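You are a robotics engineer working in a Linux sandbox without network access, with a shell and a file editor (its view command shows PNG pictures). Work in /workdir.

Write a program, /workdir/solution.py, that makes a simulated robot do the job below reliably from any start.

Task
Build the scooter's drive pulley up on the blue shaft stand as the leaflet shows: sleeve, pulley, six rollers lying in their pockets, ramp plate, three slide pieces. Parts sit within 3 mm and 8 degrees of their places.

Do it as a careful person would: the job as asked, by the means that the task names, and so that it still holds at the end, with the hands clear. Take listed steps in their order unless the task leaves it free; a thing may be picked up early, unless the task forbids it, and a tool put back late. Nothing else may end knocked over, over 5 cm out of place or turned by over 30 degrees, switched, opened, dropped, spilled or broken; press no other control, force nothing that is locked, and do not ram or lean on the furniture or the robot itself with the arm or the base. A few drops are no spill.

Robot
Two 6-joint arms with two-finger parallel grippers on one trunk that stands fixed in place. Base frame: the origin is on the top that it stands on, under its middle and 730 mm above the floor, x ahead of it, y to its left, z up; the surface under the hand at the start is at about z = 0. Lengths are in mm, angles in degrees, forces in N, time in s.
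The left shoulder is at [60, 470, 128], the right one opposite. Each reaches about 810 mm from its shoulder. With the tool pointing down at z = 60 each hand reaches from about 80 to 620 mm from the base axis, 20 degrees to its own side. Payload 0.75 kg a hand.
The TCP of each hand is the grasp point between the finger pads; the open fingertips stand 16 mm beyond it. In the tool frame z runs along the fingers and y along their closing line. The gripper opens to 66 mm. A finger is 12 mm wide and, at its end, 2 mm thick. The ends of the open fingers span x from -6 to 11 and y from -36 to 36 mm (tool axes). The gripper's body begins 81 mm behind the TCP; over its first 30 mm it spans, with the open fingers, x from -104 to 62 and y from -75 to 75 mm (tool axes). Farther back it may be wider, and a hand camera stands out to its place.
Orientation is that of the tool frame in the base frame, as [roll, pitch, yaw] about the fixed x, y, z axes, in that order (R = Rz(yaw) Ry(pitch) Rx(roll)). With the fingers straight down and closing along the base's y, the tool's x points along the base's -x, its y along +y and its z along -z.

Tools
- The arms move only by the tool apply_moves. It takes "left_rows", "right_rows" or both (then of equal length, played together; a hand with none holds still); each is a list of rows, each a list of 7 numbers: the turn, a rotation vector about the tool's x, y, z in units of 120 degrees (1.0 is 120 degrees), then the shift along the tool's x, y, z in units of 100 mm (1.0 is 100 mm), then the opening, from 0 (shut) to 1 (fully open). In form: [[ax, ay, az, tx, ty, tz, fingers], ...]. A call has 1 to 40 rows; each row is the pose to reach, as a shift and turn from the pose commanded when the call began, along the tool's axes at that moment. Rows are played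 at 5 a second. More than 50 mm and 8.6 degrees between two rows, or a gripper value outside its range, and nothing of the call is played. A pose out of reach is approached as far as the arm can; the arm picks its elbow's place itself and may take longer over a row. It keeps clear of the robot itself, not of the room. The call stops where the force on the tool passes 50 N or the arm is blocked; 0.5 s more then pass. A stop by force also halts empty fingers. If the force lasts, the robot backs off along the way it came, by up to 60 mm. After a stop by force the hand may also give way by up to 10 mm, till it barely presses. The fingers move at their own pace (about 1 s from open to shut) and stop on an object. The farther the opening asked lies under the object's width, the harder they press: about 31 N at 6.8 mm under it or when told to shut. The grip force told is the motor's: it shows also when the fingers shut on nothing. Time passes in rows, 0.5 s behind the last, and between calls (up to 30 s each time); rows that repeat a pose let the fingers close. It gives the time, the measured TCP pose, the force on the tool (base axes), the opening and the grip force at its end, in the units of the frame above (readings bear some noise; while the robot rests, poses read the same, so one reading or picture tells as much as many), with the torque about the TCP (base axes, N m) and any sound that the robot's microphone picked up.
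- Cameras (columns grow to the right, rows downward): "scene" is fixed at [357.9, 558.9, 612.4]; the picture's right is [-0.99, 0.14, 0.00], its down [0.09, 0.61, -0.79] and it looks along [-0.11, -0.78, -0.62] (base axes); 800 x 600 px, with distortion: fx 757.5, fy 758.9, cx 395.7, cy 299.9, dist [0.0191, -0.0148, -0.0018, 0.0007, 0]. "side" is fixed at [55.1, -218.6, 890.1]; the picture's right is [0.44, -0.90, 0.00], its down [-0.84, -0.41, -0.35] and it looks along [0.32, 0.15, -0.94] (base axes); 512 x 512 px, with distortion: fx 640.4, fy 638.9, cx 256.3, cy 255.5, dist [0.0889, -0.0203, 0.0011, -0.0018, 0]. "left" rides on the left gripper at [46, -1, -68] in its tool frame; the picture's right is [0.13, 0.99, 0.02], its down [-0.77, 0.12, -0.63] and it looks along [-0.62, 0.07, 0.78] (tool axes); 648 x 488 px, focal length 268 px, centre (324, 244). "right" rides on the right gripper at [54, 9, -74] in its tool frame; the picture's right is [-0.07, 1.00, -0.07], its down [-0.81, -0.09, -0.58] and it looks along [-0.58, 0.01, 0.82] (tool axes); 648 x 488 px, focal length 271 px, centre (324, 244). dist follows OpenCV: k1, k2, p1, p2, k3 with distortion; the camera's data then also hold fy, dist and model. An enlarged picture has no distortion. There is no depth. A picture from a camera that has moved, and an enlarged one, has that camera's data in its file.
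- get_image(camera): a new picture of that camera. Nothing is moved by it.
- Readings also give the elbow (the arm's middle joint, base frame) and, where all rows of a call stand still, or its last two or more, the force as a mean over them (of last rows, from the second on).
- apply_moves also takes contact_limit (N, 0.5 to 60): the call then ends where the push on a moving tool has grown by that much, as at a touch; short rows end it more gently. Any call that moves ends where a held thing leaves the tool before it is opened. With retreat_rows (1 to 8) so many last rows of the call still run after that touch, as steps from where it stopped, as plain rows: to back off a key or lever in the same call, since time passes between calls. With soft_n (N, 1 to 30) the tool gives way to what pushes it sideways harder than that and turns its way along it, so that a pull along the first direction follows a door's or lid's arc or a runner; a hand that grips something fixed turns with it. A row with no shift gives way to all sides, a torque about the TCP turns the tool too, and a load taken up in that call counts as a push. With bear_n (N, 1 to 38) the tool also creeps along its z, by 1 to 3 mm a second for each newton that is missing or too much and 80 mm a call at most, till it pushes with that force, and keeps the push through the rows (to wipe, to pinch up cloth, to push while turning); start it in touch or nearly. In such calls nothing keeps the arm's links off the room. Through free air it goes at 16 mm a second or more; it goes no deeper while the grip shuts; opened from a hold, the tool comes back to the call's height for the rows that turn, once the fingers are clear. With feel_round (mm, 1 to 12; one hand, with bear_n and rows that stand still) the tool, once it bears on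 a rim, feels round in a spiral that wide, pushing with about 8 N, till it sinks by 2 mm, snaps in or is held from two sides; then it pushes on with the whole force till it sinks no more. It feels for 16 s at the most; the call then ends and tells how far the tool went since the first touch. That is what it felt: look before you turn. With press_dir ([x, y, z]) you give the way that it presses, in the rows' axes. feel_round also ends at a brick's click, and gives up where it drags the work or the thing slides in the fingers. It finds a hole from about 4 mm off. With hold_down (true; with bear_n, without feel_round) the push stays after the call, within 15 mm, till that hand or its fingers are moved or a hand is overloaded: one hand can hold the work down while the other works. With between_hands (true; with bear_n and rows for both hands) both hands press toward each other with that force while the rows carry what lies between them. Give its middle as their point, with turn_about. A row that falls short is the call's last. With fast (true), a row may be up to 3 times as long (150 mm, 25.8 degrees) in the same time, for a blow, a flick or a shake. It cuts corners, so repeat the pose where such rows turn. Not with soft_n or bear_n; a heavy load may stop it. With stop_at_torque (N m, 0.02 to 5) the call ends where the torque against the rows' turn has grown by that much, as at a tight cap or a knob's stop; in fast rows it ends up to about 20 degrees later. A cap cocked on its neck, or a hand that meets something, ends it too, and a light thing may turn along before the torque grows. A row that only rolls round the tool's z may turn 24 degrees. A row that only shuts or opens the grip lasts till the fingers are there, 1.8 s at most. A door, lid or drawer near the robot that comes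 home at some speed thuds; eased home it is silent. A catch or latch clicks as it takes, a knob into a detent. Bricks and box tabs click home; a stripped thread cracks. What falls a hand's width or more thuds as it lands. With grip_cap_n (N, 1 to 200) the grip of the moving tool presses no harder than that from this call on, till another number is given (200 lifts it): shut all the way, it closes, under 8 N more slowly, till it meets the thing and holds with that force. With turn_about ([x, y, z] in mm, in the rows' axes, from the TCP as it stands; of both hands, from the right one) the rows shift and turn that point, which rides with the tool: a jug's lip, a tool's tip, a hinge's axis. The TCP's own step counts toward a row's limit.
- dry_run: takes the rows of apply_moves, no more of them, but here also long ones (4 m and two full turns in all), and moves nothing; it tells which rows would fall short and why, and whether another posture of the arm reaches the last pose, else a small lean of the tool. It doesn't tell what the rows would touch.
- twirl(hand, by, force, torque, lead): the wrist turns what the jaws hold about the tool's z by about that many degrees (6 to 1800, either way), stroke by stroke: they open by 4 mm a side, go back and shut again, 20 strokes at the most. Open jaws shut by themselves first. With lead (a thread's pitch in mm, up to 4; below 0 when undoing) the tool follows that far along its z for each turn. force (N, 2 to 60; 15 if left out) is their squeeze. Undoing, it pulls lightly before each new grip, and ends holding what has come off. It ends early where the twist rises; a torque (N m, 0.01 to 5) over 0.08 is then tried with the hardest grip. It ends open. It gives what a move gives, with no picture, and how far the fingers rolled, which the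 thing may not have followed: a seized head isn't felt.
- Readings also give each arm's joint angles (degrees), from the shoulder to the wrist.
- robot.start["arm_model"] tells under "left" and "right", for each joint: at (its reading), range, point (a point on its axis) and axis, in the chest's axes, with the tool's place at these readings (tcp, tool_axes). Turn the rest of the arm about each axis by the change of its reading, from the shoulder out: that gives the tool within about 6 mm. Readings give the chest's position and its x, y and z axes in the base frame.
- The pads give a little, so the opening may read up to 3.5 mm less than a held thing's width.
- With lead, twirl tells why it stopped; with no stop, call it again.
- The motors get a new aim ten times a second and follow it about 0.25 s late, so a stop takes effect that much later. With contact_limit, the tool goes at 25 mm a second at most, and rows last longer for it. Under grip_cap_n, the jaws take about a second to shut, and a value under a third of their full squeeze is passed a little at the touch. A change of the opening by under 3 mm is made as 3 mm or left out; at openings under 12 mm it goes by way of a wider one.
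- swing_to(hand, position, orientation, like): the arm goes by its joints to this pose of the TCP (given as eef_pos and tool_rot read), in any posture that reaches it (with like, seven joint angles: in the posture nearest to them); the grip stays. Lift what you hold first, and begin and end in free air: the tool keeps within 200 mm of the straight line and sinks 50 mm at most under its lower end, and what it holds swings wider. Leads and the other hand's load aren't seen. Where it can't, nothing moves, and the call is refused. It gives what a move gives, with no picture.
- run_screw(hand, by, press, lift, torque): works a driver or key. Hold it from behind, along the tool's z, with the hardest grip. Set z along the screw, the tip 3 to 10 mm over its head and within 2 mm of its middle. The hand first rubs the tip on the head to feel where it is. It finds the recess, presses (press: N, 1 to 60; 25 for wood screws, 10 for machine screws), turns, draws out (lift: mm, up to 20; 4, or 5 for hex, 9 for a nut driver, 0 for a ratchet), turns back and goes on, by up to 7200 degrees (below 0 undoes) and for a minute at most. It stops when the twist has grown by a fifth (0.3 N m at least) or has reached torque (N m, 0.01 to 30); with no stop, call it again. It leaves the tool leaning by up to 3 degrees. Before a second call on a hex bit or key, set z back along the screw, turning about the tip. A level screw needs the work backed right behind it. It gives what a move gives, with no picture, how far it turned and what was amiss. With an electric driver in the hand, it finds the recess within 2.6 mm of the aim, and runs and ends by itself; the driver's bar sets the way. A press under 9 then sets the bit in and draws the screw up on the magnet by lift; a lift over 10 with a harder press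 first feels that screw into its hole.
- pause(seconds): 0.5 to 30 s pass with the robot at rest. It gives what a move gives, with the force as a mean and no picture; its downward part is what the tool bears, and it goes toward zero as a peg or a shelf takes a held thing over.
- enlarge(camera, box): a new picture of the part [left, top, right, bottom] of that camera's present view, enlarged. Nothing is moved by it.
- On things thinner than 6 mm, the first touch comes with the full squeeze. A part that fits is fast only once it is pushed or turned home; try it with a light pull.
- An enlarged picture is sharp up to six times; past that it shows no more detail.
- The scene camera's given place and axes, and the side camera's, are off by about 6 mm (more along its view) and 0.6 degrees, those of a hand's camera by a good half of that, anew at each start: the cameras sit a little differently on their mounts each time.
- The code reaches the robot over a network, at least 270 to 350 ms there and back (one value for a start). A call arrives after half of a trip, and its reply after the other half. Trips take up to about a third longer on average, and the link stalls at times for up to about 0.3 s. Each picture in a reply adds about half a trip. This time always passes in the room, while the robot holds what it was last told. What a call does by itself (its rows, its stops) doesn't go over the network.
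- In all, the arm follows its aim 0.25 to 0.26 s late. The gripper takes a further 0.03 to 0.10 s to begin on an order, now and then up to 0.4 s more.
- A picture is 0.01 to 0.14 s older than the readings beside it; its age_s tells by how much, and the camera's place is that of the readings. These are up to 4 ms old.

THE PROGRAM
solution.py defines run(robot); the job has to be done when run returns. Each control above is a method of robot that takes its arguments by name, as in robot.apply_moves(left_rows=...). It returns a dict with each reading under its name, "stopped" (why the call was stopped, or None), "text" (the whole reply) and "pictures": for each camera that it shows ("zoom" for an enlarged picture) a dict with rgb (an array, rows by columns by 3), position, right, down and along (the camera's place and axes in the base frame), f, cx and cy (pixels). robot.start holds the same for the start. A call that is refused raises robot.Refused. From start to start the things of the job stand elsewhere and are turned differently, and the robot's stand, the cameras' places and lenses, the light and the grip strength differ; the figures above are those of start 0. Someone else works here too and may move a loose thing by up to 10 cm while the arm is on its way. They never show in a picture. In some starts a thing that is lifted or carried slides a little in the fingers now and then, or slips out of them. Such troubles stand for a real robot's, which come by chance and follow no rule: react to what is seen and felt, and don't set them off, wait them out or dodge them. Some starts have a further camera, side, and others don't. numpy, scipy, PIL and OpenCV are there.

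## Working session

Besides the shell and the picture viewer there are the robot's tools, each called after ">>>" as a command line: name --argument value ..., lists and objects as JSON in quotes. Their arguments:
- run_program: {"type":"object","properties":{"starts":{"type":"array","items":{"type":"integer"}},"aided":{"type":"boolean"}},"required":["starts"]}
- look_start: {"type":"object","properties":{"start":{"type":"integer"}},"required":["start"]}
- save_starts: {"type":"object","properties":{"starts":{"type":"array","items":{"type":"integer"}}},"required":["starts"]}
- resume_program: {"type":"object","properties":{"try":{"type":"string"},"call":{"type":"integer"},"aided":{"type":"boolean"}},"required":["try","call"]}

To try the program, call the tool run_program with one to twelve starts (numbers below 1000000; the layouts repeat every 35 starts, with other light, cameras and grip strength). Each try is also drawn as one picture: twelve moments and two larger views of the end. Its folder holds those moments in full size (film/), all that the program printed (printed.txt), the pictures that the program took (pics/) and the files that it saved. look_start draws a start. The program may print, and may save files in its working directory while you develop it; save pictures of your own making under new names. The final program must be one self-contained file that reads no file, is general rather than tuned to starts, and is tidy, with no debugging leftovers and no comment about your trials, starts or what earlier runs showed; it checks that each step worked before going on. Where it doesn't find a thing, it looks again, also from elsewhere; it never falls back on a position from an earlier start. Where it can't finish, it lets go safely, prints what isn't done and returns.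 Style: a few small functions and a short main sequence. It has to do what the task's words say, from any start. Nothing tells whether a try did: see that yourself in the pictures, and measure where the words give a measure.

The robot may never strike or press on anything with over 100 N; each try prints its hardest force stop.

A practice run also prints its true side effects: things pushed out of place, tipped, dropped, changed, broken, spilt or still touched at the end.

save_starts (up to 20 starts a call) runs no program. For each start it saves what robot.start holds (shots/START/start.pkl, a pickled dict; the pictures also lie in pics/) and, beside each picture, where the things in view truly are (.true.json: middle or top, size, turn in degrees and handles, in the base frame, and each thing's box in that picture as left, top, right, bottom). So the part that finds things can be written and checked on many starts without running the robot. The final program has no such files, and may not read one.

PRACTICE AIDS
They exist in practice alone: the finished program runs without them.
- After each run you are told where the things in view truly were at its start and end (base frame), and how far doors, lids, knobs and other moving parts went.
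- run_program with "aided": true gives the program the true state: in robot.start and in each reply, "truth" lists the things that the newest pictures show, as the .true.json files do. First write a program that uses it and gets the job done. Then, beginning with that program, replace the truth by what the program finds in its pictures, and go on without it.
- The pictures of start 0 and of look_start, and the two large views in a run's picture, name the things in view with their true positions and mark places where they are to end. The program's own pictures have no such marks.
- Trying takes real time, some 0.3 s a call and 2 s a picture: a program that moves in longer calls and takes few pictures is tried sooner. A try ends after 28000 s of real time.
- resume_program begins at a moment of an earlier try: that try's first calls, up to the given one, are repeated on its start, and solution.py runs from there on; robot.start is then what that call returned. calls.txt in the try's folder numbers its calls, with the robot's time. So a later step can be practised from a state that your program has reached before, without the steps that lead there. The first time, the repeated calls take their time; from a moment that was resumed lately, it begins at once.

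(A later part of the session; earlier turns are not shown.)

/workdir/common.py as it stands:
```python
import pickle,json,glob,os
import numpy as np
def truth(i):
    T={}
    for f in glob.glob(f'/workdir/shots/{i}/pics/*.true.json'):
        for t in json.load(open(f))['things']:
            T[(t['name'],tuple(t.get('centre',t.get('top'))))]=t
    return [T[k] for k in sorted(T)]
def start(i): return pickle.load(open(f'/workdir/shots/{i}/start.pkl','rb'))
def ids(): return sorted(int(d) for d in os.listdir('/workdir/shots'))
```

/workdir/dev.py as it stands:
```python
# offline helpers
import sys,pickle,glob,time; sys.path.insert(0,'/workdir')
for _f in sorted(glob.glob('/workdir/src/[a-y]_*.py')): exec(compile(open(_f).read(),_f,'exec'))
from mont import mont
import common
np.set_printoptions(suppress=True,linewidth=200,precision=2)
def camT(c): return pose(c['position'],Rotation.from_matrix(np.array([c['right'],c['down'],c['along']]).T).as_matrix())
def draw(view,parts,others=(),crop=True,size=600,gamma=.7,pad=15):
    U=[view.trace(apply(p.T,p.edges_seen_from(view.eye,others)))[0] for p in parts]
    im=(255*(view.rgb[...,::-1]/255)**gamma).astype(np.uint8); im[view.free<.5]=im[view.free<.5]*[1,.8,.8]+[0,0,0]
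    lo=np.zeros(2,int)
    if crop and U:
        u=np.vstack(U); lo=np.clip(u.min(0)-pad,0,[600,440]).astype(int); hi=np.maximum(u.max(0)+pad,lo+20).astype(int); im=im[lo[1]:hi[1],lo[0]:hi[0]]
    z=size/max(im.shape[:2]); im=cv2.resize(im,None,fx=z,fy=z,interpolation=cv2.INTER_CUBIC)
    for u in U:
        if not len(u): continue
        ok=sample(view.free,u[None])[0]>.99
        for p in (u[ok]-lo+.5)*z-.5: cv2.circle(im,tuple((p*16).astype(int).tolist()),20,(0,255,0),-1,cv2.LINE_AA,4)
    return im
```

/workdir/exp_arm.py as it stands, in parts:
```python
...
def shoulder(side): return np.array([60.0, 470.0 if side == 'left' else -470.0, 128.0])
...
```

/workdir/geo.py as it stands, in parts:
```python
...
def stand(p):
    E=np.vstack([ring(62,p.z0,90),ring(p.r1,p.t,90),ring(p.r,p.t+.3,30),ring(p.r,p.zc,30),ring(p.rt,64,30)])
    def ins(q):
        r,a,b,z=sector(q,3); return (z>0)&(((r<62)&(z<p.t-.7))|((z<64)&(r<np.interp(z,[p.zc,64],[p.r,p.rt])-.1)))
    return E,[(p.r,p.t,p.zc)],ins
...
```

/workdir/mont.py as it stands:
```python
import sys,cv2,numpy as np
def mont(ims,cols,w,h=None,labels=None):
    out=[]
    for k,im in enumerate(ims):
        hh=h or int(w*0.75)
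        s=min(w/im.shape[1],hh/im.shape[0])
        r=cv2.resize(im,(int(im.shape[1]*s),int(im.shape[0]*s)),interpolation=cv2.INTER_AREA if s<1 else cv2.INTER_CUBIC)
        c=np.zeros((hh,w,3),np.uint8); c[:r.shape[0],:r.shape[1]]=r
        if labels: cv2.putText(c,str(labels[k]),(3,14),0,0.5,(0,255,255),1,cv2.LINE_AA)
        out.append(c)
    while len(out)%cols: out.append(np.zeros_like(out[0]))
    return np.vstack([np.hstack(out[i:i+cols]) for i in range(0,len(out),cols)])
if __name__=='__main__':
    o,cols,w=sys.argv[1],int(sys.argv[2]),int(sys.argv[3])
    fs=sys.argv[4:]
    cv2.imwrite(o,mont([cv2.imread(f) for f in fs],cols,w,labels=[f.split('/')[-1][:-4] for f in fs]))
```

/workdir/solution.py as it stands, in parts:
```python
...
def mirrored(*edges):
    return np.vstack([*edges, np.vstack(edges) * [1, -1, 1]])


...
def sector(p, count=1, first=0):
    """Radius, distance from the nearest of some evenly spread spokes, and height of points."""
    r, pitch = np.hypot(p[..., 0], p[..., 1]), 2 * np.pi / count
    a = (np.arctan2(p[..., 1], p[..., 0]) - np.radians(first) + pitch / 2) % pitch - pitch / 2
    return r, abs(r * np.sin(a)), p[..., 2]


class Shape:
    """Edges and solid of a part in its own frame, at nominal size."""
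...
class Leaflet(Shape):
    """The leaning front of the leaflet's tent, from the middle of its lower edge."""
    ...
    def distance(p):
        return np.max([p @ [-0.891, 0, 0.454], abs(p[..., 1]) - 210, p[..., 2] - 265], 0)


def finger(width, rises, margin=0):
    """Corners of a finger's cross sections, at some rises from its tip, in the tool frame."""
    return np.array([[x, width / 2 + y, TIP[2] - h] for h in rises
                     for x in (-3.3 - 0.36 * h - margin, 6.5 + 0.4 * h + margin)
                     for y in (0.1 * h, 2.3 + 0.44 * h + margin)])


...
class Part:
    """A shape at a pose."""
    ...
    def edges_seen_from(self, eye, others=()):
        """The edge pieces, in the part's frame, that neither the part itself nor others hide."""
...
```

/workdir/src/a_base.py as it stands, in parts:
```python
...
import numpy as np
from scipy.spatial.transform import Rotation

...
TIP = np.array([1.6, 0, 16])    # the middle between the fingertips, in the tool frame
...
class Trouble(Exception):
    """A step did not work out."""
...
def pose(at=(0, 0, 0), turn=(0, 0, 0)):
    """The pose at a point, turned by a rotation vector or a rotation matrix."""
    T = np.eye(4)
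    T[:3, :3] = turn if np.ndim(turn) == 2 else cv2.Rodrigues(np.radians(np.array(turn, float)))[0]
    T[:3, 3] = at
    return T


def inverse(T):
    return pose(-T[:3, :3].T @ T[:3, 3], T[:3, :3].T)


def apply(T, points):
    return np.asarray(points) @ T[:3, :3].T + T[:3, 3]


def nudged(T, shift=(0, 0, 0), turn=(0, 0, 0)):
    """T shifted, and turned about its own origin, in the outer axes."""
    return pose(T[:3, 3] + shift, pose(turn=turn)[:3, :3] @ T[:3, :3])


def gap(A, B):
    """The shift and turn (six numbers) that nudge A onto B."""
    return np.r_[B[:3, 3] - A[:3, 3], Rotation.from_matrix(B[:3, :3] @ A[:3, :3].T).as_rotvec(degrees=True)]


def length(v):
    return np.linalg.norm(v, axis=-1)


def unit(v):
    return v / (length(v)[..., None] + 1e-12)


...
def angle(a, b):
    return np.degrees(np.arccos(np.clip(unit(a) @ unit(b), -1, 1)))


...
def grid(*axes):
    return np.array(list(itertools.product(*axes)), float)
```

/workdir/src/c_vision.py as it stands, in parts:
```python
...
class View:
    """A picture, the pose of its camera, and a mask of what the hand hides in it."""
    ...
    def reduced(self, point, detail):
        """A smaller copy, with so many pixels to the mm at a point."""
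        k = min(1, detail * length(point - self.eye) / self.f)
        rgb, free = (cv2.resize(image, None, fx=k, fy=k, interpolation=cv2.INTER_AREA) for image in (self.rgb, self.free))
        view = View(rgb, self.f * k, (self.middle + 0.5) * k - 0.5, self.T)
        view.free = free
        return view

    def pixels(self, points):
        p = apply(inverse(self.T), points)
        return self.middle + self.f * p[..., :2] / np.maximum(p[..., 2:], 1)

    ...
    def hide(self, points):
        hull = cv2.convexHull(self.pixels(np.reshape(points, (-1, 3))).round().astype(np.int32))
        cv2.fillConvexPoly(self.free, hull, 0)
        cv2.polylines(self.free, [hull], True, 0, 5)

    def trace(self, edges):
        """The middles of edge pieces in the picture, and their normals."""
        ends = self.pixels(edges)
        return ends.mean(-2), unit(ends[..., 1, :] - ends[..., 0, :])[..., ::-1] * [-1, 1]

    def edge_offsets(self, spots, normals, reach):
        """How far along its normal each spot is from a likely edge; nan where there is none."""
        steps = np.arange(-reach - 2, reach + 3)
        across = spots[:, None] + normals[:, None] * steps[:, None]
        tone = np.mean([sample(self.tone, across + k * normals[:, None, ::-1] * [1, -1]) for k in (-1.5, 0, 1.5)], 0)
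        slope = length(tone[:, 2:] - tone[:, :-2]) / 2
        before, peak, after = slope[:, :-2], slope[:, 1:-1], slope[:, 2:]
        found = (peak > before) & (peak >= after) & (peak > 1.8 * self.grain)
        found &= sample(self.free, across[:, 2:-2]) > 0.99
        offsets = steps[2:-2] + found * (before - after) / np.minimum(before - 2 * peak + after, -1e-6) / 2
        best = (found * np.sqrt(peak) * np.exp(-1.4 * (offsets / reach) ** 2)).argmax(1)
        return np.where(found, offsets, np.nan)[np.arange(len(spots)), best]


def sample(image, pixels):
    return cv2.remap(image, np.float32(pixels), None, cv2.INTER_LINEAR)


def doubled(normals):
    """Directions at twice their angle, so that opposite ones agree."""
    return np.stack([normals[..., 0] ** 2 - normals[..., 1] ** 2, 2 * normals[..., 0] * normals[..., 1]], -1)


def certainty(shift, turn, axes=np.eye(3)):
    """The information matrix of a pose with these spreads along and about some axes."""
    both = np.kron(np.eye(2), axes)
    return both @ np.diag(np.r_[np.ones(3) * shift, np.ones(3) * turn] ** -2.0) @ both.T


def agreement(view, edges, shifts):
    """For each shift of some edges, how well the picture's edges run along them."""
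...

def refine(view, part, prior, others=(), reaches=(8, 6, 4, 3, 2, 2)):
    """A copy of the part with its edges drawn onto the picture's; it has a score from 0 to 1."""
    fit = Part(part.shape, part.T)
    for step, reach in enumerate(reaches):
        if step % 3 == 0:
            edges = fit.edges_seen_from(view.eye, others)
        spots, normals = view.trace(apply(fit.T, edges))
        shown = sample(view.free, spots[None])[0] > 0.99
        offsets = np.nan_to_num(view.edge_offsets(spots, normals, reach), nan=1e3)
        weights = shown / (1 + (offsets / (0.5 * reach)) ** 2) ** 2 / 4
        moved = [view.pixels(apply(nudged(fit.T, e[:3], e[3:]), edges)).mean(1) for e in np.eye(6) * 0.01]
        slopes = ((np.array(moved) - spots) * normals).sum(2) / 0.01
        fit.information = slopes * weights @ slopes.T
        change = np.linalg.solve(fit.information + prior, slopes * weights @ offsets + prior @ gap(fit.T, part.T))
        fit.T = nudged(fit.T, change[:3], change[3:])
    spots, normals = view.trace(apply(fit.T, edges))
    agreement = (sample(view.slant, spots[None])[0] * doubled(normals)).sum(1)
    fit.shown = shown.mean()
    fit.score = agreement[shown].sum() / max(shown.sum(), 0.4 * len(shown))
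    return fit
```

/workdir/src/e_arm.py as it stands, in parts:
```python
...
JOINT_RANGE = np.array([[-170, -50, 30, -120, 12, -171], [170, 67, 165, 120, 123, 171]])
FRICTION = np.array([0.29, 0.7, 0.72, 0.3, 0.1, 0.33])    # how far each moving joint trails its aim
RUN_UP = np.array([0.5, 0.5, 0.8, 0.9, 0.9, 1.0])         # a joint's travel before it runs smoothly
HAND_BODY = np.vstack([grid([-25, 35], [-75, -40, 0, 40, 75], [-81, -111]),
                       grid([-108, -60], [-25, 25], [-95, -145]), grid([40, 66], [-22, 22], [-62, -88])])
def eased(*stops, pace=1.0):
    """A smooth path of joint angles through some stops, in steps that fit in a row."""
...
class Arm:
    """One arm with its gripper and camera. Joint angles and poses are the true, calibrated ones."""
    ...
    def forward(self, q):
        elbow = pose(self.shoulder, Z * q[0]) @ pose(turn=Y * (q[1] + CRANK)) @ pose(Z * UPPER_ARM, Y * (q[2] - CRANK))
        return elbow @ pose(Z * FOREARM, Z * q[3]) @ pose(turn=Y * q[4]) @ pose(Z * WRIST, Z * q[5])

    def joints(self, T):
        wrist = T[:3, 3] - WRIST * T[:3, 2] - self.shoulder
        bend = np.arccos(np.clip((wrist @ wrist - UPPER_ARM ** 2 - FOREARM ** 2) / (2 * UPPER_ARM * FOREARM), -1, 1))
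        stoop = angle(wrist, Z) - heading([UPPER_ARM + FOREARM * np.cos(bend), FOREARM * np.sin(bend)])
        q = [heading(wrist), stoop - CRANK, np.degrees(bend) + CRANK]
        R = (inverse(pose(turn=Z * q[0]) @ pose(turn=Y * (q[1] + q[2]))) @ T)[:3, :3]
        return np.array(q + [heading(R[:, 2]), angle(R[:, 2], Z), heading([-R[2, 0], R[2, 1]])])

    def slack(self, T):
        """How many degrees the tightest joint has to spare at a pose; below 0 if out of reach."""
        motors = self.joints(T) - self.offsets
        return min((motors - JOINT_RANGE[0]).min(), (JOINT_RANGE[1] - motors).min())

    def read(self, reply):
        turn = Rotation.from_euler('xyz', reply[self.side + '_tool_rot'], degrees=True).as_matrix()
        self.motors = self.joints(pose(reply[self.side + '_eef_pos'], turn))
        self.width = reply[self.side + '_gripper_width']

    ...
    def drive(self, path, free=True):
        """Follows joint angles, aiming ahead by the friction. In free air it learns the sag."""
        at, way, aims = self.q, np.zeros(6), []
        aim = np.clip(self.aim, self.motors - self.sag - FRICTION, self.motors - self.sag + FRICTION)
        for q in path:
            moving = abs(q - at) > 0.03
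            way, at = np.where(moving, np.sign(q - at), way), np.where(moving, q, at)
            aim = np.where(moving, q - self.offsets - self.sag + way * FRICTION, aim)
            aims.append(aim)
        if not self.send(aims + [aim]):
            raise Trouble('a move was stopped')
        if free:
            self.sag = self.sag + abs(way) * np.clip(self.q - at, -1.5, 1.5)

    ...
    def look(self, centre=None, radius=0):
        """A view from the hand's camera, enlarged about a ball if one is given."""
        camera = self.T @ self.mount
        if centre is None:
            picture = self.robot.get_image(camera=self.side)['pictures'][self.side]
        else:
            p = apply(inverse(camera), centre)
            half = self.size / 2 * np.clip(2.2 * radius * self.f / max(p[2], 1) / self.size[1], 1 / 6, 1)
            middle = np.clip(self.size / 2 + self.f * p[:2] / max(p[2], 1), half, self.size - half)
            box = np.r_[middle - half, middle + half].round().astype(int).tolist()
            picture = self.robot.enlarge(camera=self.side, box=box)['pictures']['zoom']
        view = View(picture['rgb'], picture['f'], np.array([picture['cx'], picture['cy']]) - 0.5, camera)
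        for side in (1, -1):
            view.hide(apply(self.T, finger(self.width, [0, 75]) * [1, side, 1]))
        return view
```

```bash
cd /workdir && python3 - <<'E'
s=open('src/e_arm.py').read()
s=s.replace("[0.29, 0.7, 0.72, 0.3, 0.1, 0.33])    #","[0.26, 0.66, 0.4, 0.18, 0.05, 0.25])  #")
s=s.replace("self.sag + abs(way) * np.clip","self.sag + 0.75 * abs(way) * np.clip")
s=s.replace("""        for side in (1, -1):
            view.hide""","""        view.motors = self.motors
        for side in (1, -1):
            view.hide""")
open('src/e_arm.py','w').write(s)
s=open('src/c_vision.py').read()
a=s.index("def refine(")
s=s[:a]+'''def refine(stages, guess, prior, others=()):
    """The guess with its edges drawn onto those of ever finer views; it has a score up to 1."""
    fit = Part(guess.shape, guess.T)
    for views in stages:
        outlines = [fit.edges_seen_from(view.eye, others) for view in views]
        for reach in (5, 4, 3, 3, 2, 2):
            fit.information, pull = np.zeros((6, 6)), prior @ gap(fit.T, guess.T)
            for view, edges in zip(views, outlines):
                spots, normals = view.trace(apply(fit.T, edges))
                offsets = np.nan_to_num(view.edge_offsets(spots, normals, reach), nan=1e3)
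                weights = view.shows(spots) / (1 + (2 * offsets / reach) ** 2) ** 2 / 4
                moved = [view.pixels(apply(nudged(fit.T, e[:3], e[3:]), edges)).mean(1) for e in np.eye(6) * 0.01]
                slopes = ((np.array(moved) - spots) * normals).sum(2) / 0.01
                fit.information += slopes * weights @ slopes.T
                pull += slopes * weights @ offsets
            change = np.linalg.solve(fit.information + prior, pull)
            fit.T = nudged(fit.T, change[:3], change[3:])
    scores = []
    for view, edges in zip(views, outlines):
        spots, normals = view.trace(apply(fit.T, edges))
        along = (sample(view.slant, spots) * doubled(normals)).sum(1)[view.shows(spots)]
        scores.append(along.sum() / max(len(along), 30))
    fit.score = np.mean(scores)
    return fit


def locate(views, guesses, shifts, prior, others=(), keep=3):
    """The best fit that grows out of any of the guesses, each tried at many shifts."""
    centre, small = guesses[0].centre, guesses[0].shape.radius < 20
    stages = [[view.reduced(centre, detail) for view in views] for detail in ((1.3, 2.6, 6) if small else (0.8, 1.8, 4))]
    ranked = []
    for guess in guesses:
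        scores = sum(agreement(view, apply(guess.T, guess.edges_seen_from(view.eye, others)), shifts)
                     for view in stages[0])
        ranked.append((scores.max(), Part(guess.shape, nudged(guess.T, shifts[scores.argmax()]))))
    ranked.sort(key=lambda entry: -entry[0])
    return max((refine(stages, guess, prior, others) for _, guess in ranked[:keep]), key=lambda fit: fit.score)


def span(reach, step):
    return np.arange(-reach, reach + step / 2, step)
'''
s=s.replace('''    def trace(self''','''    def shows(self, pixels):
        return sample(self.free, pixels) > 0.99

    def trace(self''').replace("found &= sample(self.free, across[:, 2:-2]) > 0.99","found &= self.shows(across[:, 2:-2])")
s=s.replace('''    return cv2.remap(image, np.float32(pixels), None, cv2.INTER_LINEAR)''','''    """The image's values at an array of pixels; 0 outside it."""
    count = pixels.size // 2
    padded = np.resize(np.float32(pixels), (count // 256 + 1, 256, 2))
    values = cv2.remap(image, padded, None, cv2.INTER_LINEAR).reshape(-1, *image.shape[2:])
    return values[:count].reshape(pixels.shape[:-1] + image.shape[2:])''')
open('src/c_vision.py','w').write(s)
E
cat > src/f_bench.py <<'E'


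# ---------------------------------------------------------------- the bench: free room and ways through it

class Bench:
    """Both arms, and what is known of the things before them."""

    def __init__(self, robot):
        self.arms = [Arm(robot, 'left'), Arm(robot, 'right')]
        self.working = None
        self.stand = self.leaflet = None
        self.loose = []      # parts that lie about
        self.built = []      # parts on the stand, posed in the stand's frame

    @property
    def level(self):
        """The height of the board's top."""
        return self.stand.T[2, 3] if self.stand else 0

    def assembly(self):
        return [self.stand] + [Part(p.shape, self.stand.T @ p.T) for p in self.built] if self.stand else []

    def room(self, points, but=None):
        """The least distance of some points from the board, the leaflet and the parts."""
        gaps = [points[:, 2] - self.level + (8 if but else 0)]
        if self.leaflet:
            gaps.append(Leaflet.distance(apply(inverse(self.leaflet.T), points)))
        for part in self.loose + self.assembly():
            if part is not but:
                r, _, z = sector(apply(inverse(part.T), points) / Shape.scale)
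                gaps.append(np.maximum(r - part.shape.radius, abs(z - part.shape.height / 2) - part.shape.height / 2))
        return np.min(gaps)

    def room_for_hand(self, arm, T):
        points = [HAND_BODY, mirrored(finger(arm.opening, [0, 20, 40, 60]))]
        if arm.held:
            points.append(apply(arm.held.T, arm.held.shape.edges[::5, 0] * Shape.scale))
        return self.room(apply(T, np.vstack(points)))

    def travel(self, arm, T):
        """Takes a hand through free air to a pose, with the other one out of its way."""
        if self.working is not arm:
            self.park(self.arms[arm is self.arms[0]])
            self.working = arm
        self.swing(arm, arm.joints(T))

    def park(self, arm):
        self.swing(arm, np.r_[-12 * np.sign(arm.shoulder[1]), -5, 85, 0, 95, arm.q[5]])

    def swing(self, arm, goal):
        """Goes to joint angles, raised at the shoulder on the way as far as is needed."""
        ends = np.array([arm.q, goal])
        wanted = min(22, *[self.room_for_hand(arm, arm.forward(q)) - 2 for q in ends])
        paths = [eased(ends[0], *(ends - [0, lift, 0, 0, 0, 0]), goal) for lift in (0, 3, 6, 10, 15, 22, 30)]
        arm.drive(max(paths, key=lambda path: min(wanted, *[self.room_for_hand(arm, arm.forward(q)) for q in path])))

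    def viewpoints(self, arm, point, distance, room=15):
        """Poses of a hand from which its camera sees a point clear of the fingers."""
        eye = arm.mount[:3, 3]
        seen = pose(-eye - distance * unit(TIP + 24 * X - eye))
        poses = [pose(point, Z * yaw) @ pose(turn=Y * (180 + lean)) @ seen
                 for yaw, lean in grid(range(0, 360, 20), span(40, 10))]
        return [T for T in poses if arm.slack(T) > 1 and self.room_for_hand(arm, T) > room]

    def visit(self, point, distance, arms=None, room=15, apart_from=None):
        """Brings a camera over a point, or beside an earlier line of sight. Gives that arm."""
        def effort(arm, T):
            sight = apply(T, arm.mount[:3, 3]) - point
            aside = 0 if apart_from is None else 3 * max(0, 35 - angle(sight, apart_from - point))
            return angle(sight, Z) + aside + abs(arm.joints(T) - arm.q).sum() / 8 + 15 * (arm is not self.working)

        choices = [(arm, T) for arm in arms or self.arms for T in self.viewpoints(arm, point, distance, room)]
        if not choices:
            raise Trouble('no camera can get there')
        arm, T = min(choices, key=lambda choice: effort(*choice))
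        self.travel(arm, T)
        return arm
E
cat > src/g_calib.py <<'E'


# ---------------------------------------------------------------- calibration

def sight_stand(view, near):
    """The stand's pose in a view whose camera may be several degrees off."""
    rough = locate([view], [Part(Stand, pose(near))], grid(span(40, 2), span(40, 2), span(16, 8)), certainty(10, 4))
    tilted = [Part(Stand, pose(apply(rough.T, Z * 9), [*tilt, 0]) @ pose(Z * -9)) for tilt in grid(span(8, 2), span(8, 2))]
    return locate([view], tilted, grid(span(1, 1), span(1, 1), span(3, 3)), certainty(10, 4))


def solve_calibration(bench, sightings, fingers):
    """Finds the joint offsets, camera mounts, size factor and stand's place that explain all sightings."""
    def misfit(x):
        terms = [x[24:25] / 5]
        for arm, own in zip(bench.arms, x[:24].reshape(2, 12)):
            mount = nudged(arm.mount, own[6:9], own[9:])
            terms += [own / np.r_[1.5, 1.5, 1.5, 3, 3, 3, 4, 4, 4, 0.35, 0.35, 0.35],
                      (apply(mount, fingers[arm]) - TIP) / 0.3]
            for motors, seen in sightings[arm]:
                T = arm.forward(motors + own[:6]) @ mount @ pose(seen[:3, 3] * (1 + x[24] / 100), seen[:3, :3])
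                terms += [(apply(T, Z * 10) - Z * 10 - x[25:]) / [0.4, 0.4, 0.6], T[:2, 2] / 0.006]
        return np.concatenate(terms)

    x = least_squares(misfit, np.r_[np.zeros(25), bench.stand.T[:3, 3]]).x
    result = least_squares(misfit, x, loss='cauchy', f_scale=2)
    return result.x, np.mean(abs(result.fun) < 4)
E
sed -i 's/^from scipy.spatial/from scipy.optimize import least_squares\nfrom scipy.spatial/' src/a_base.py
cat > t/exp2.py <<'E'
import pickle
LOG=[]
def keep(tag,arm,v): LOG.append(dict(tag=tag,side=arm.side,rgb=cv2.imencode('.png',v.rgb)[1],f=v.f,middle=v.middle,T=v.T,motors=v.motors,width=arm.width)); return v
def run(robot):
    try: run2(robot)
    finally: pickle.dump(LOG,open('log.pkl','wb'))
def run2(robot):
    tr=robot.start['truth']; tr=tr['things'] if isinstance(tr,dict) else tr
    B=Bench(robot); LOG.append(dict(tag='truth',truth=tr,mounts=[a.mount for a in B.arms]))
    get=lambda n:[t for t in tr if n in t['name']]
    t=get('stand')[0]; near=np.array([*t['centre'][:2],0]); B.stand=Part(Stand,pose(near))
    t=get('leaflet')[0]; B.leaflet=Part(Leaflet,pose([*t['centre'][:2],0],Z*(t['yaw']+90))@pose(X*-96.5))
    S={};F={}
    for arm in B.arms:
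        for x in (190,330,470): keep('survey',arm,B.visit(np.array([x,np.sign(arm.shoulder[1])*150,0]),290,[arm],50).look())
        qs=np.array([arm.joints(T) for T in B.viewpoints(arm,near+Z*20,200,30) if angle(apply(T,arm.mount[:3,3])-near,Z)<32])
        w=np.array([3,3,3,3,3,1]); ch=[qs[qs[:,5].argmin()]]
        while len(ch)<5: ch.append(qs[np.min([length((qs-c)*w) for c in ch],0).argmax()])
        ch.sort(key=lambda q:q[5]*-np.sign(arm.q[5])); S[arm]=[]; V=[]
        for q in ch:
            B.travel(arm,arm.forward(q)); v=keep('cal',arm,arm.look()); V.append(v); f=sight_stand(v,near); print(round(f.score,2),end=' ')
            if f.score>.5: S[arm].append((v.motors,inverse(v.T)@f.T))
        v=View(np.mean([v.rgb for v in V],0),v.f,v.middle,arm.mount)
        f=locate([v],[Part(Fingers,np.eye(4))],grid(span(10,1),span(10,1),span(10,2)),certainty(10,.4)); print('F',round(f.score,2),end=' ')
        F[arm]=apply(inverse(arm.mount)@f.T,TIP)
    x,ok=solve_calibration(B,S,F); print(round(ok,2),x[24:].round(1),get('board')[0]['size'][0]/5-100)
    for arm,own in zip(B.arms,x[:24].reshape(2,12)): arm.offsets=own[:6]; arm.mount=nudged(arm.mount,own[6:9],own[9:])
    Shape.scale=1+x[24]/100; B.stand.T=pose(x[25:])
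    LOG.append(dict(tag='calib',x=x,mounts=[a.mount for a in B.arms]))
    for t in sorted(get('slide')+get('sleeve')+get('drive')+get('plate')+get('roller')[:2],key=lambda t:t['centre'][1]):
        c=np.array(t['centre']); big=t['size'][0]>60
        arm=B.visit(c,200 if big else 150); v=keep(t['name'],arm,arm.look(c,75 if big else 35)); LOG[-1]['true']=t
        if not big:
            arm=B.visit(c,150,[arm],apart_from=v.eye); keep(t['name'],arm,arm.look(c,35)); LOG[-1]['true']=t
E
cat src/[a-y]_*.py t/exp2.py > solution.py
cat > t/fake.py <<'E'
# kinematic stand-in to catch plain errors
import sys; sys.path.insert(0,'/workdir')
import numpy as np,common
from scipy.spatial.transform import Rotation as Ro
class Fake:
    class Refused(Exception): pass
    def __init__(s,i):
        s.start=common.start(i); s.start['truth']=common.truth(i); s.r=dict(s.start); s.r['stopped']=None; s.rows=0; s.calls=0
    def apply_moves(s,**k):
        for h in('left','right'):
            rows=k.get(h+'_rows')
            if rows:
                a=np.vstack([np.zeros(7),rows]); assert len(rows)<=40; s.rows+=len(rows); s.calls+=1
                assert np.linalg.norm(np.diff(a[:,3:6],axis=0),axis=1).max()<.5
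                Q=Ro.from_rotvec(a[:,:3]*120,degrees=True); assert np.degrees((Q[:-1].inv()*Q[1:]).magnitude()).max()<8.6
                R=Ro.from_euler('xyz',s.r[h+'_tool_rot'],degrees=True)
                s.r[h+'_eef_pos']=s.r[h+'_eef_pos']+R.apply(a[-1,3:6]*100); s.r[h+'_tool_rot']=(R*Q[-1]).as_euler('xyz',degrees=True); s.r[h+'_gripper_width']=66*a[-1,6]
        return dict(s.r)
    def get_image(s,camera): return s.r
    def enlarge(s,camera,box): return dict(pictures=dict(zoom=s.r['pictures'][camera]))
if __name__=='__main__':
    import solution,os,time; os.chdir('/tmp'); f=Fake(int(sys.argv[1])); t=time.time(); solution.run(f); print(f.rows,f.calls,time.time()-t)
E
python3 t/fake.py 0
```

```text
0.43 0.26 0.5 0.43 0.26 F 0.97 0.19 0.12 0.19 0.28 0.2 F 0.96 1.0 [    -0.    1327.8 -14276.3  -4372.4] -2.0
1131 43 8.578972101211548
```

>>> run_program --starts '[35,57,59,62,51,61]' --aided true

```text
start 35: the program ran to its end; ended at 284 s after 72 calls; force stops 0; side effects: none; picture: runs/012_start35/film.png
truly, at the start (base frame, mm): blue shaft stand middle [301.0, -51.0, 39.0], turned -99.0 degrees; steel sleeve middle [423.0, -76.0, 26.0], turned 135.0 degrees; drive pulley middle [273.0, 101.0, 29.0], turned 112.0 degrees; gold ramp plate middle [377.0, -226.0, 14.0], turned 96.0 degrees; red roller middle [251.0, -168.0, 17.0], turned 172.0 degrees; red roller middle [252.0, -196.0, 17.0], turned 166.0 degrees; red roller middle [437.0, 38.0, 17.0], turned 47.0 degrees; red roller middle [216.0, -151.0, 17.0], turned 159.0 degrees; red roller middle [189.0, -193.0, 17.0], turned 157.0 degrees; red roller middle [379.0, -141.0, 17.0], turned -61.0 degrees; black slide piece middle [416.0, -132.0, 19.0], turned 161.0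 degrees; black slide piece middle [245.0, -240.0, 19.0], turned 98.0 degrees; black slide piece middle [153.0, -263.0, 19.0], turned 65.0 degrees; pulley parts board middle [304.0, -66.0, 10.0], turned -98.0 degrees; pulley leaflet middle [578.0, -59.0, 133.0], turned -94.0 degrees
truly, at the end (base frame, mm): blue shaft stand middle [301.0, -51.0, 39.0], turned -99.0 degrees; steel sleeve middle [423.0, -76.0, 26.0], turned 135.0 degrees; drive pulley middle [273.0, 101.0, 29.0], turned 112.0 degrees; gold ramp plate middle [377.0, -226.0, 14.0], turned 96.0 degrees; red roller middle [251.0, -168.0, 17.0], turned 172.0 degrees; red roller middle [252.0, -196.0, 17.0], turned 166.0 degrees; red roller middle [437.0, 38.0, 17.0], turned 47.0 degrees; red roller middle [216.0, -151.0, 17.0], turned 159.0 degrees; red roller middle [189.0, -193.0, 17.0], turned 157.0 degrees; red roller middle [379.0, -141.0, 17.0], turned -61.0 degrees; black slide piece middle [416.0, -132.0, 19.0], turned 161.0 degrees; black slide piece middle [245.0, -240.0, 19.0], turned 98.0 degrees; black slide piece middle [153.0, -263.0, 19.0], turned 65.0 degrees; pulley parts board middle [304.0, -66.0, 10.0], turned -98.0 degrees; pulley leaflet middle [578.0, -59.0, 133.0], turned -94.0 degrees
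0.86 0.8 0.8 0.74 0.79 F 0.99 0.86 0.91 0.83 0.85 0.88 F 0.99 0.98 [ -1.9 298.3 -49.9   4.2] -2.0

start 57: the program ran to its end; ended at 306 s after 75 calls; force stops 0; side effects: none; picture: runs/012_start57/film.png
truly, at the start (base frame, mm): blue shaft stand middle [320.0, 57.0, 37.0], turned -78.0 degrees; steel sleeve middle [418.0, 262.0, 23.0], turned 68.0 degrees; drive pulley middle [285.0, 210.0, 27.0], turned -41.0 degrees; gold ramp plate middle [403.0, -135.0, 12.0], turned 62.0 degrees; red roller middle [297.0, -45.0, 15.0], turned -4.0 degrees; red roller middle [291.0, -112.0, 15.0], turned 173.0 degrees; red roller middle [291.0, -148.0, 15.0], turned -178.0 degrees; red roller middle [250.0, -48.0, 15.0], turned -180.0 degrees; red roller middle [252.0, -100.0, 15.0], turned -8.0 degrees; red roller middle [233.0, -141.0, 15.0], turned 3.0 degrees; black slide piece middle [509.0, 156.0, 7.0], turned 75.0 degrees; black slide piece middle [454.0, -64.0, 17.0], turned -45.0 degrees; black slide piece middle [366.0, 207.0, 17.0], turned -15.0 degrees; pulley parts board middle [335.0, 45.0, 7.0], turned -92.0 degrees; pulley leaflet middle [624.0, 95.0, 130.0], turned -91.0 degrees
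truly, at the end (base frame, mm): blue shaft stand middle [320.0, 57.0, 37.0], turned -78.0 degrees; steel sleeve middle [418.0, 262.0, 23.0], turned 68.0 degrees; drive pulley middle [285.0, 210.0, 27.0], turned -41.0 degrees; gold ramp plate middle [403.0, -135.0, 12.0], turned 62.0 degrees; red roller middle [297.0, -45.0, 15.0], turned -4.0 degrees; red roller middle [291.0, -112.0, 15.0], turned 173.0 degrees; red roller middle [291.0, -148.0, 15.0], turned -178.0 degrees; red roller middle [250.0, -48.0, 15.0], turned -180.0 degrees; red roller middle [252.0, -100.0, 15.0], turned -8.0 degrees; red roller middle [233.0, -141.0, 15.0], turned 3.0 degrees; black slide piece middle [509.0, 156.0, 7.0], turned 75.0 degrees; black slide piece middle [454.0, -64.0, 17.0], turned -45.0 degrees; black slide piece middle [366.0, 207.0, 17.0], turned -15.0 degrees; pulley parts board middle [335.0, 45.0, 7.0], turned -92.0 degrees; pulley leaflet middle [624.0, 95.0, 130.0], turned -91.0 degrees; red checked napkin middle [159.0, -633.0, 22.0], its own corners [[14.0, -639.0, 15.0], [138.0, -713.0, -2.0], [284.0, -699.0, -2.0], [229.0, -518.0, -2.0]], 27% lying open
0.81 0.84 0.89 0.82 0.83 F 0.99 0.84 0.85 0.88 0.79 0.79 F 0.99 1.0 [2.000e-01 3.122e+02 5.490e+01 5.200e+00] -1.0

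start 59: the program ran to its end; ended at 308 s after 76 calls; force stops 0; side effects: none; picture: runs/012_start59/film.png
truly, at the start (base frame, mm): blue shaft stand middle [317.0, 40.0, 32.0], turned -71.0 degrees; steel sleeve middle [479.0, 195.0, 11.0], turned -103.0 degrees; drive pulley middle [267.0, 212.0, 22.0], turned -170.0 degrees; gold ramp plate middle [464.0, -147.0, 7.0], turned -64.0 degrees; red roller middle [302.0, -54.0, 10.0], turned 4.0 degrees; red roller middle [305.0, -102.0, 10.0], turned 88.0 degrees; red roller middle [316.0, -167.0, 10.0], turned 2.0 degrees; red roller middle [390.0, 104.0, 10.0], turned -130.0 degrees; red roller middle [247.0, -107.0, 10.0], turned 4.0 degrees; red roller middle [251.0, -155.0, 10.0], turned 4.0 degrees; black slide piece middle [243.0, -58.0, 12.0], turned 94.0 degrees; black slide piece middle [488.0, 93.0, 4.0], turned 150.0 degrees; black slide piece middle [507.0, 41.0, 0.0], turned -177.0 degrees; pulley parts board middle [333.0, 56.0, 3.0], turned -86.0 degrees; pulley leaflet middle [615.0, 77.0, 126.0], turned -86.0 degrees
truly, at the end (base frame, mm): blue shaft stand middle [317.0, 40.0, 32.0], turned -71.0 degrees; steel sleeve middle [479.0, 195.0, 11.0], turned -103.0 degrees; drive pulley middle [267.0, 212.0, 22.0], turned -170.0 degrees; gold ramp plate middle [464.0, -147.0, 7.0], turned -64.0 degrees; red roller middle [302.0, -54.0, 10.0], turned 4.0 degrees; red roller middle [305.0, -102.0, 10.0], turned 88.0 degrees; red roller middle [316.0, -167.0, 10.0], turned 2.0 degrees; red roller middle [390.0, 104.0, 10.0], turned -130.0 degrees; red roller middle [247.0, -107.0, 10.0], turned 4.0 degrees; red roller middle [251.0, -155.0, 10.0], turned 4.0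 degrees; black slide piece middle [243.0, -58.0, 12.0], turned 94.0 degrees; black slide piece middle [488.0, 93.0, 4.0], turned 150.0 degrees; black slide piece middle [507.0, 41.0, 0.0], turned -177.0 degrees; pulley parts board middle [333.0, 56.0, 3.0], turned -86.0 degrees; pulley leaflet middle [615.0, 77.0, 126.0], turned -86.0 degrees; red checked napkin middle [225.0, -636.0, 17.0], its own corners [[81.0, -656.0, 10.0], [212.0, -718.0, -6.0], [356.0, -689.0, -7.0], [284.0, -515.0, -7.0]], 27% lying open
0.84 0.85 0.71 0.84 0.87 F 0.99 0.84 0.94 0.81 0.83 0.85 F 0.99 0.98 [ -1.7 317.1  37.2  -2.9] -2.5999999999999943

start 62: the program ran to its end; ended at 309 s after 75 calls; force stops 0; side effects: none; picture: runs/012_start62/film.png
truly, at the start (base frame, mm): blue shaft stand middle [249.0, 58.0, 30.0], turned 103.0 degrees; steel sleeve middle [348.0, 35.0, 17.0], turned -143.0 degrees; drive pulley middle [259.0, 222.0, 20.0], turned -14.0 degrees; gold ramp plate middle [417.0, -76.0, 6.0], turned -98.0 degrees; red roller middle [291.0, -33.0, 9.0], turned 4.0 degrees; red roller middle [298.0, -59.0, 9.0], turned 2.0 degrees; red roller middle [297.0, -126.0, 9.0], turned -11.0 degrees; red roller middle [236.0, -45.0, 9.0], turned 5.0 degrees; red roller middle [238.0, -83.0, 9.0], turned 4.0 degrees; red roller middle [241.0, -129.0, 9.0], turned 4.0 degrees; black slide piece middle [330.0, 269.0, 11.0], turned -79.0 degrees; black slide piece middle [459.0, 139.0, 3.0], turned 30.0 degrees; black slide piece middle [481.0, 96.0, 7.0], turned 121.0 degrees; pulley parts board middle [321.0, 72.0, 2.0], turned -86.0 degrees; pulley leaflet middle [591.0, 83.0, 125.0], turned -86.0 degrees
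truly, at the end (base frame, mm): blue shaft stand middle [249.0, 58.0, 30.0], turned 103.0 degrees; steel sleeve middle [348.0, 35.0, 17.0], turned -143.0 degrees; drive pulley middle [259.0, 222.0, 20.0], turned -14.0 degrees; gold ramp plate middle [417.0, -76.0, 6.0], turned -98.0 degrees; red roller middle [291.0, -33.0, 9.0], turned 4.0 degrees; red roller middle [298.0, -59.0, 9.0], turned 2.0 degrees; red roller middle [297.0, -126.0, 9.0], turned -11.0 degrees; red roller middle [236.0, -45.0, 9.0], turned 5.0 degrees; red roller middle [238.0, -83.0, 9.0], turned 4.0 degrees; red roller middle [241.0, -129.0, 9.0], turned 4.0 degrees; black slide piece middle [330.0, 269.0, 11.0], turned -79.0 degrees; black slide piece middle [459.0, 139.0, 3.0], turned 30.0 degrees; black slide piece middle [481.0, 96.0, 7.0], turned 121.0 degrees; pulley parts board middle [321.0, 72.0, 2.0], turned -86.0 degrees; pulley leaflet middle [591.0, 83.0, 125.0], turned -86.0 degrees
0.81 0.76 0.76 0.74 0.78 F 0.99 0.83 0.78 0.74 0.78 0.79 F 0.99 0.99 [ -6.2 244.6  57.9  -0.9] -6.799999999999997

start 51: the program ran to its end; ended at 312 s after 77 calls; force stops 0; side effects: none; picture: runs/012_start51/film.png
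truly, at the start (base frame, mm): blue shaft stand middle [324.0, 12.0, 33.0], turned -76.0 degrees; steel sleeve middle [412.0, 126.0, 19.0], turned -105.0 degrees; drive pulley middle [289.0, 191.0, 23.0], turned -136.0 degrees; gold ramp plate middle [361.0, -185.0, 8.0], turned -105.0 degrees; red roller middle [288.0, -70.0, 12.0], turned -3.0 degrees; red roller middle [452.0, -131.0, 12.0], turned 6.0 degrees; red roller middle [282.0, -165.0, 12.0], turned -3.0 degrees; red roller middle [231.0, -84.0, 12.0], turned -16.0 degrees; red roller middle [228.0, -114.0, 12.0], turned -28.0 degrees; red roller middle [225.0, -161.0, 12.0], turned -3.0 degrees; black slide piece middle [433.0, 178.0, 13.0], turned -57.0 degrees; black slide piece middle [296.0, -98.0, 13.0], turned 100.0 degrees; black slide piece middle [494.0, -6.0, 6.0], turned -178.0 degrees; pulley parts board middle [332.0, 32.0, 4.0], turned -93.0 degrees; pulley leaflet middle [614.0, 15.0, 127.0], turned -93.0 degrees
truly, at the end (base frame, mm): blue shaft stand middle [324.0, 12.0, 33.0], turned -76.0 degrees; steel sleeve middle [412.0, 126.0, 19.0], turned -105.0 degrees; drive pulley middle [289.0, 191.0, 23.0], turned -136.0 degrees; gold ramp plate middle [361.0, -185.0, 8.0], turned -105.0 degrees; red roller middle [288.0, -70.0, 12.0], turned -3.0 degrees; red roller middle [452.0, -131.0, 12.0], turned 6.0 degrees; red roller middle [282.0, -165.0, 12.0], turned -3.0 degrees; red roller middle [231.0, -84.0, 12.0], turned -16.0 degrees; red roller middle [228.0, -114.0, 12.0], turned -28.0 degrees; red roller middle [225.0, -161.0, 12.0], turned -3.0 degrees; black slide piece middle [433.0, 178.0, 13.0], turned -57.0 degrees; black slide piece middle [296.0, -98.0, 13.0],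 turned 100.0 degrees; black slide piece middle [494.0, -6.0, 6.0], turned -178.0 degrees; pulley parts board middle [332.0, 32.0, 4.0], turned -93.0 degrees; pulley leaflet middle [614.0, 15.0, 127.0], turned -93.0 degrees
0.8 0.81 0.84 0.81 0.84 F 0.99 0.76 0.82 0.81 0.8 0.79 F 0.99 1.0 [ -5.3 323.9  12.3   2.4] -5.400000000000006

start 61: the program ran to its end; ended at 299 s after 73 calls; force stops 0; side effects: none; picture: runs/012_start61/film.png
truly, at the start (base frame, mm): blue shaft stand middle [310.0, 66.0, 36.0], turned -75.0 degrees; steel sleeve middle [471.0, 178.0, 16.0], turned 14.0 degrees; drive pulley middle [261.0, 212.0, 27.0], turned -176.0 degrees; gold ramp plate middle [371.0, -90.0, 13.0], turned -132.0 degrees; red roller middle [269.0, -58.0, 16.0], turned -164.0 degrees; red roller middle [284.0, -104.0, 16.0], turned -166.0 degrees; red roller middle [279.0, -164.0, 16.0], turned -178.0 degrees; red roller middle [228.0, -45.0, 16.0], turned -173.0 degrees; red roller middle [231.0, -74.0, 16.0], turned 177.0 degrees; red roller middle [232.0, -146.0, 16.0], turned 35.0 degrees; black slide piece middle [405.0, 197.0, 17.0], turned 77.0 degrees; black slide piece middle [423.0, 2.0, 17.0], turned 115.0 degrees; black slide piece middle [476.0, -9.0, 10.0], turned 110.0 degrees; pulley parts board middle [317.0, 61.0, 8.0], turned -88.0 degrees; pulley leaflet middle [600.0, 71.0, 132.0], turned -88.0 degrees
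truly, at the end (base frame, mm): blue shaft stand middle [310.0, 66.0, 36.0], turned -75.0 degrees; steel sleeve middle [471.0, 178.0, 16.0], turned 14.0 degrees; drive pulley middle [261.0, 212.0, 27.0], turned -176.0 degrees; gold ramp plate middle [371.0, -90.0, 13.0], turned -132.0 degrees; red roller middle [269.0, -58.0, 16.0], turned -164.0 degrees; red roller middle [284.0, -104.0, 16.0], turned -166.0 degrees; red roller middle [279.0, -164.0, 16.0], turned -178.0 degrees; red roller middle [228.0, -45.0, 16.0], turned -173.0 degrees; red roller middle [231.0, -74.0, 16.0], turned 177.0 degrees; red roller middle [232.0, -146.0, 16.0], turned 35.0 degrees; black slide piece middle [405.0, 197.0, 17.0], turned 77.0 degrees; black slide piece middle [423.0, 2.0, 17.0], turned 115.0 degrees; black slide piece middle [476.0, -9.0, 10.0], turned 110.0 degrees; pulley parts board middle [317.0, 61.0, 8.0], turned -88.0 degrees; pulley leaflet middle [600.0, 71.0, 132.0], turned -88.0 degrees; red checked napkin middle [183.0, -627.0, 23.0], its own corners [[39.0, -641.0, 16.0], [167.0, -708.0, 0.0], [312.0, -685.0, -1.0], [246.0, -508.0, -1.0]], 27% lying open
0.81 0.8 0.9 0.82 0.86 F 0.99 0.86 0.85 0.91 0.88 0.81 F 0.99 0.96 [ -7.  300.6  65.9   8.9] -7.0
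```

```bash
cd /workdir && cat >> dev.py <<'E'
def load(d):
    L=pickle.load(open(d+'/log.pkl','rb')); return L
def mkarms(i=0):
    class R: start=common.start(i)
    return {s:Arm(R,s) for s in('left','right')}
ARMS=mkarms()
def view_of(l,cal=None,mounts=None):
    k=int(l['side']=='right'); A=ARMS[l['side']]; T=l['T']
    if cal is not None: tool=A.forward(l['motors']+cal['x'][12*k:12*k+6]); T=tool@cal['mounts'][k]
    else: tool=l['tool'] if 'tool' in l else T@inverse(mounts[k])
    v=View(cv2.imdecode(l['rgb'],1),l['f'],l['middle'],T); v.motors=l['motors']; v.tool=tool
    for s in(1,-1): v.hide(apply(tool,finger(l['width'],[0,75])*[1,s,1]))
    return v
E
python3 - <<'E'
exec(open("/workdir/dev.py").read())
ims=[];ims2=[]
for d in sorted(glob.glob('runs/012*')):
    L=load(d); cal=[l for l in L if l['tag']=='calib'][0]
    for l in L:
        if l['tag']=='survey' and len(ims)<18: ims.append(draw(view_of(l,cal),[],gamma=1))
        if 'slide' in l['tag'] or 'sleeve' in l['tag']: ims2.append(draw(view_of(l,cal),[],size=648,gamma=.7)[74:414,154:494])
cv2.imwrite('v/a.png',mont(ims,6,330,248)); cv2.imwrite('v/b.png',mont(ims2,8,240,240))
E
```

```text
(no output)
```

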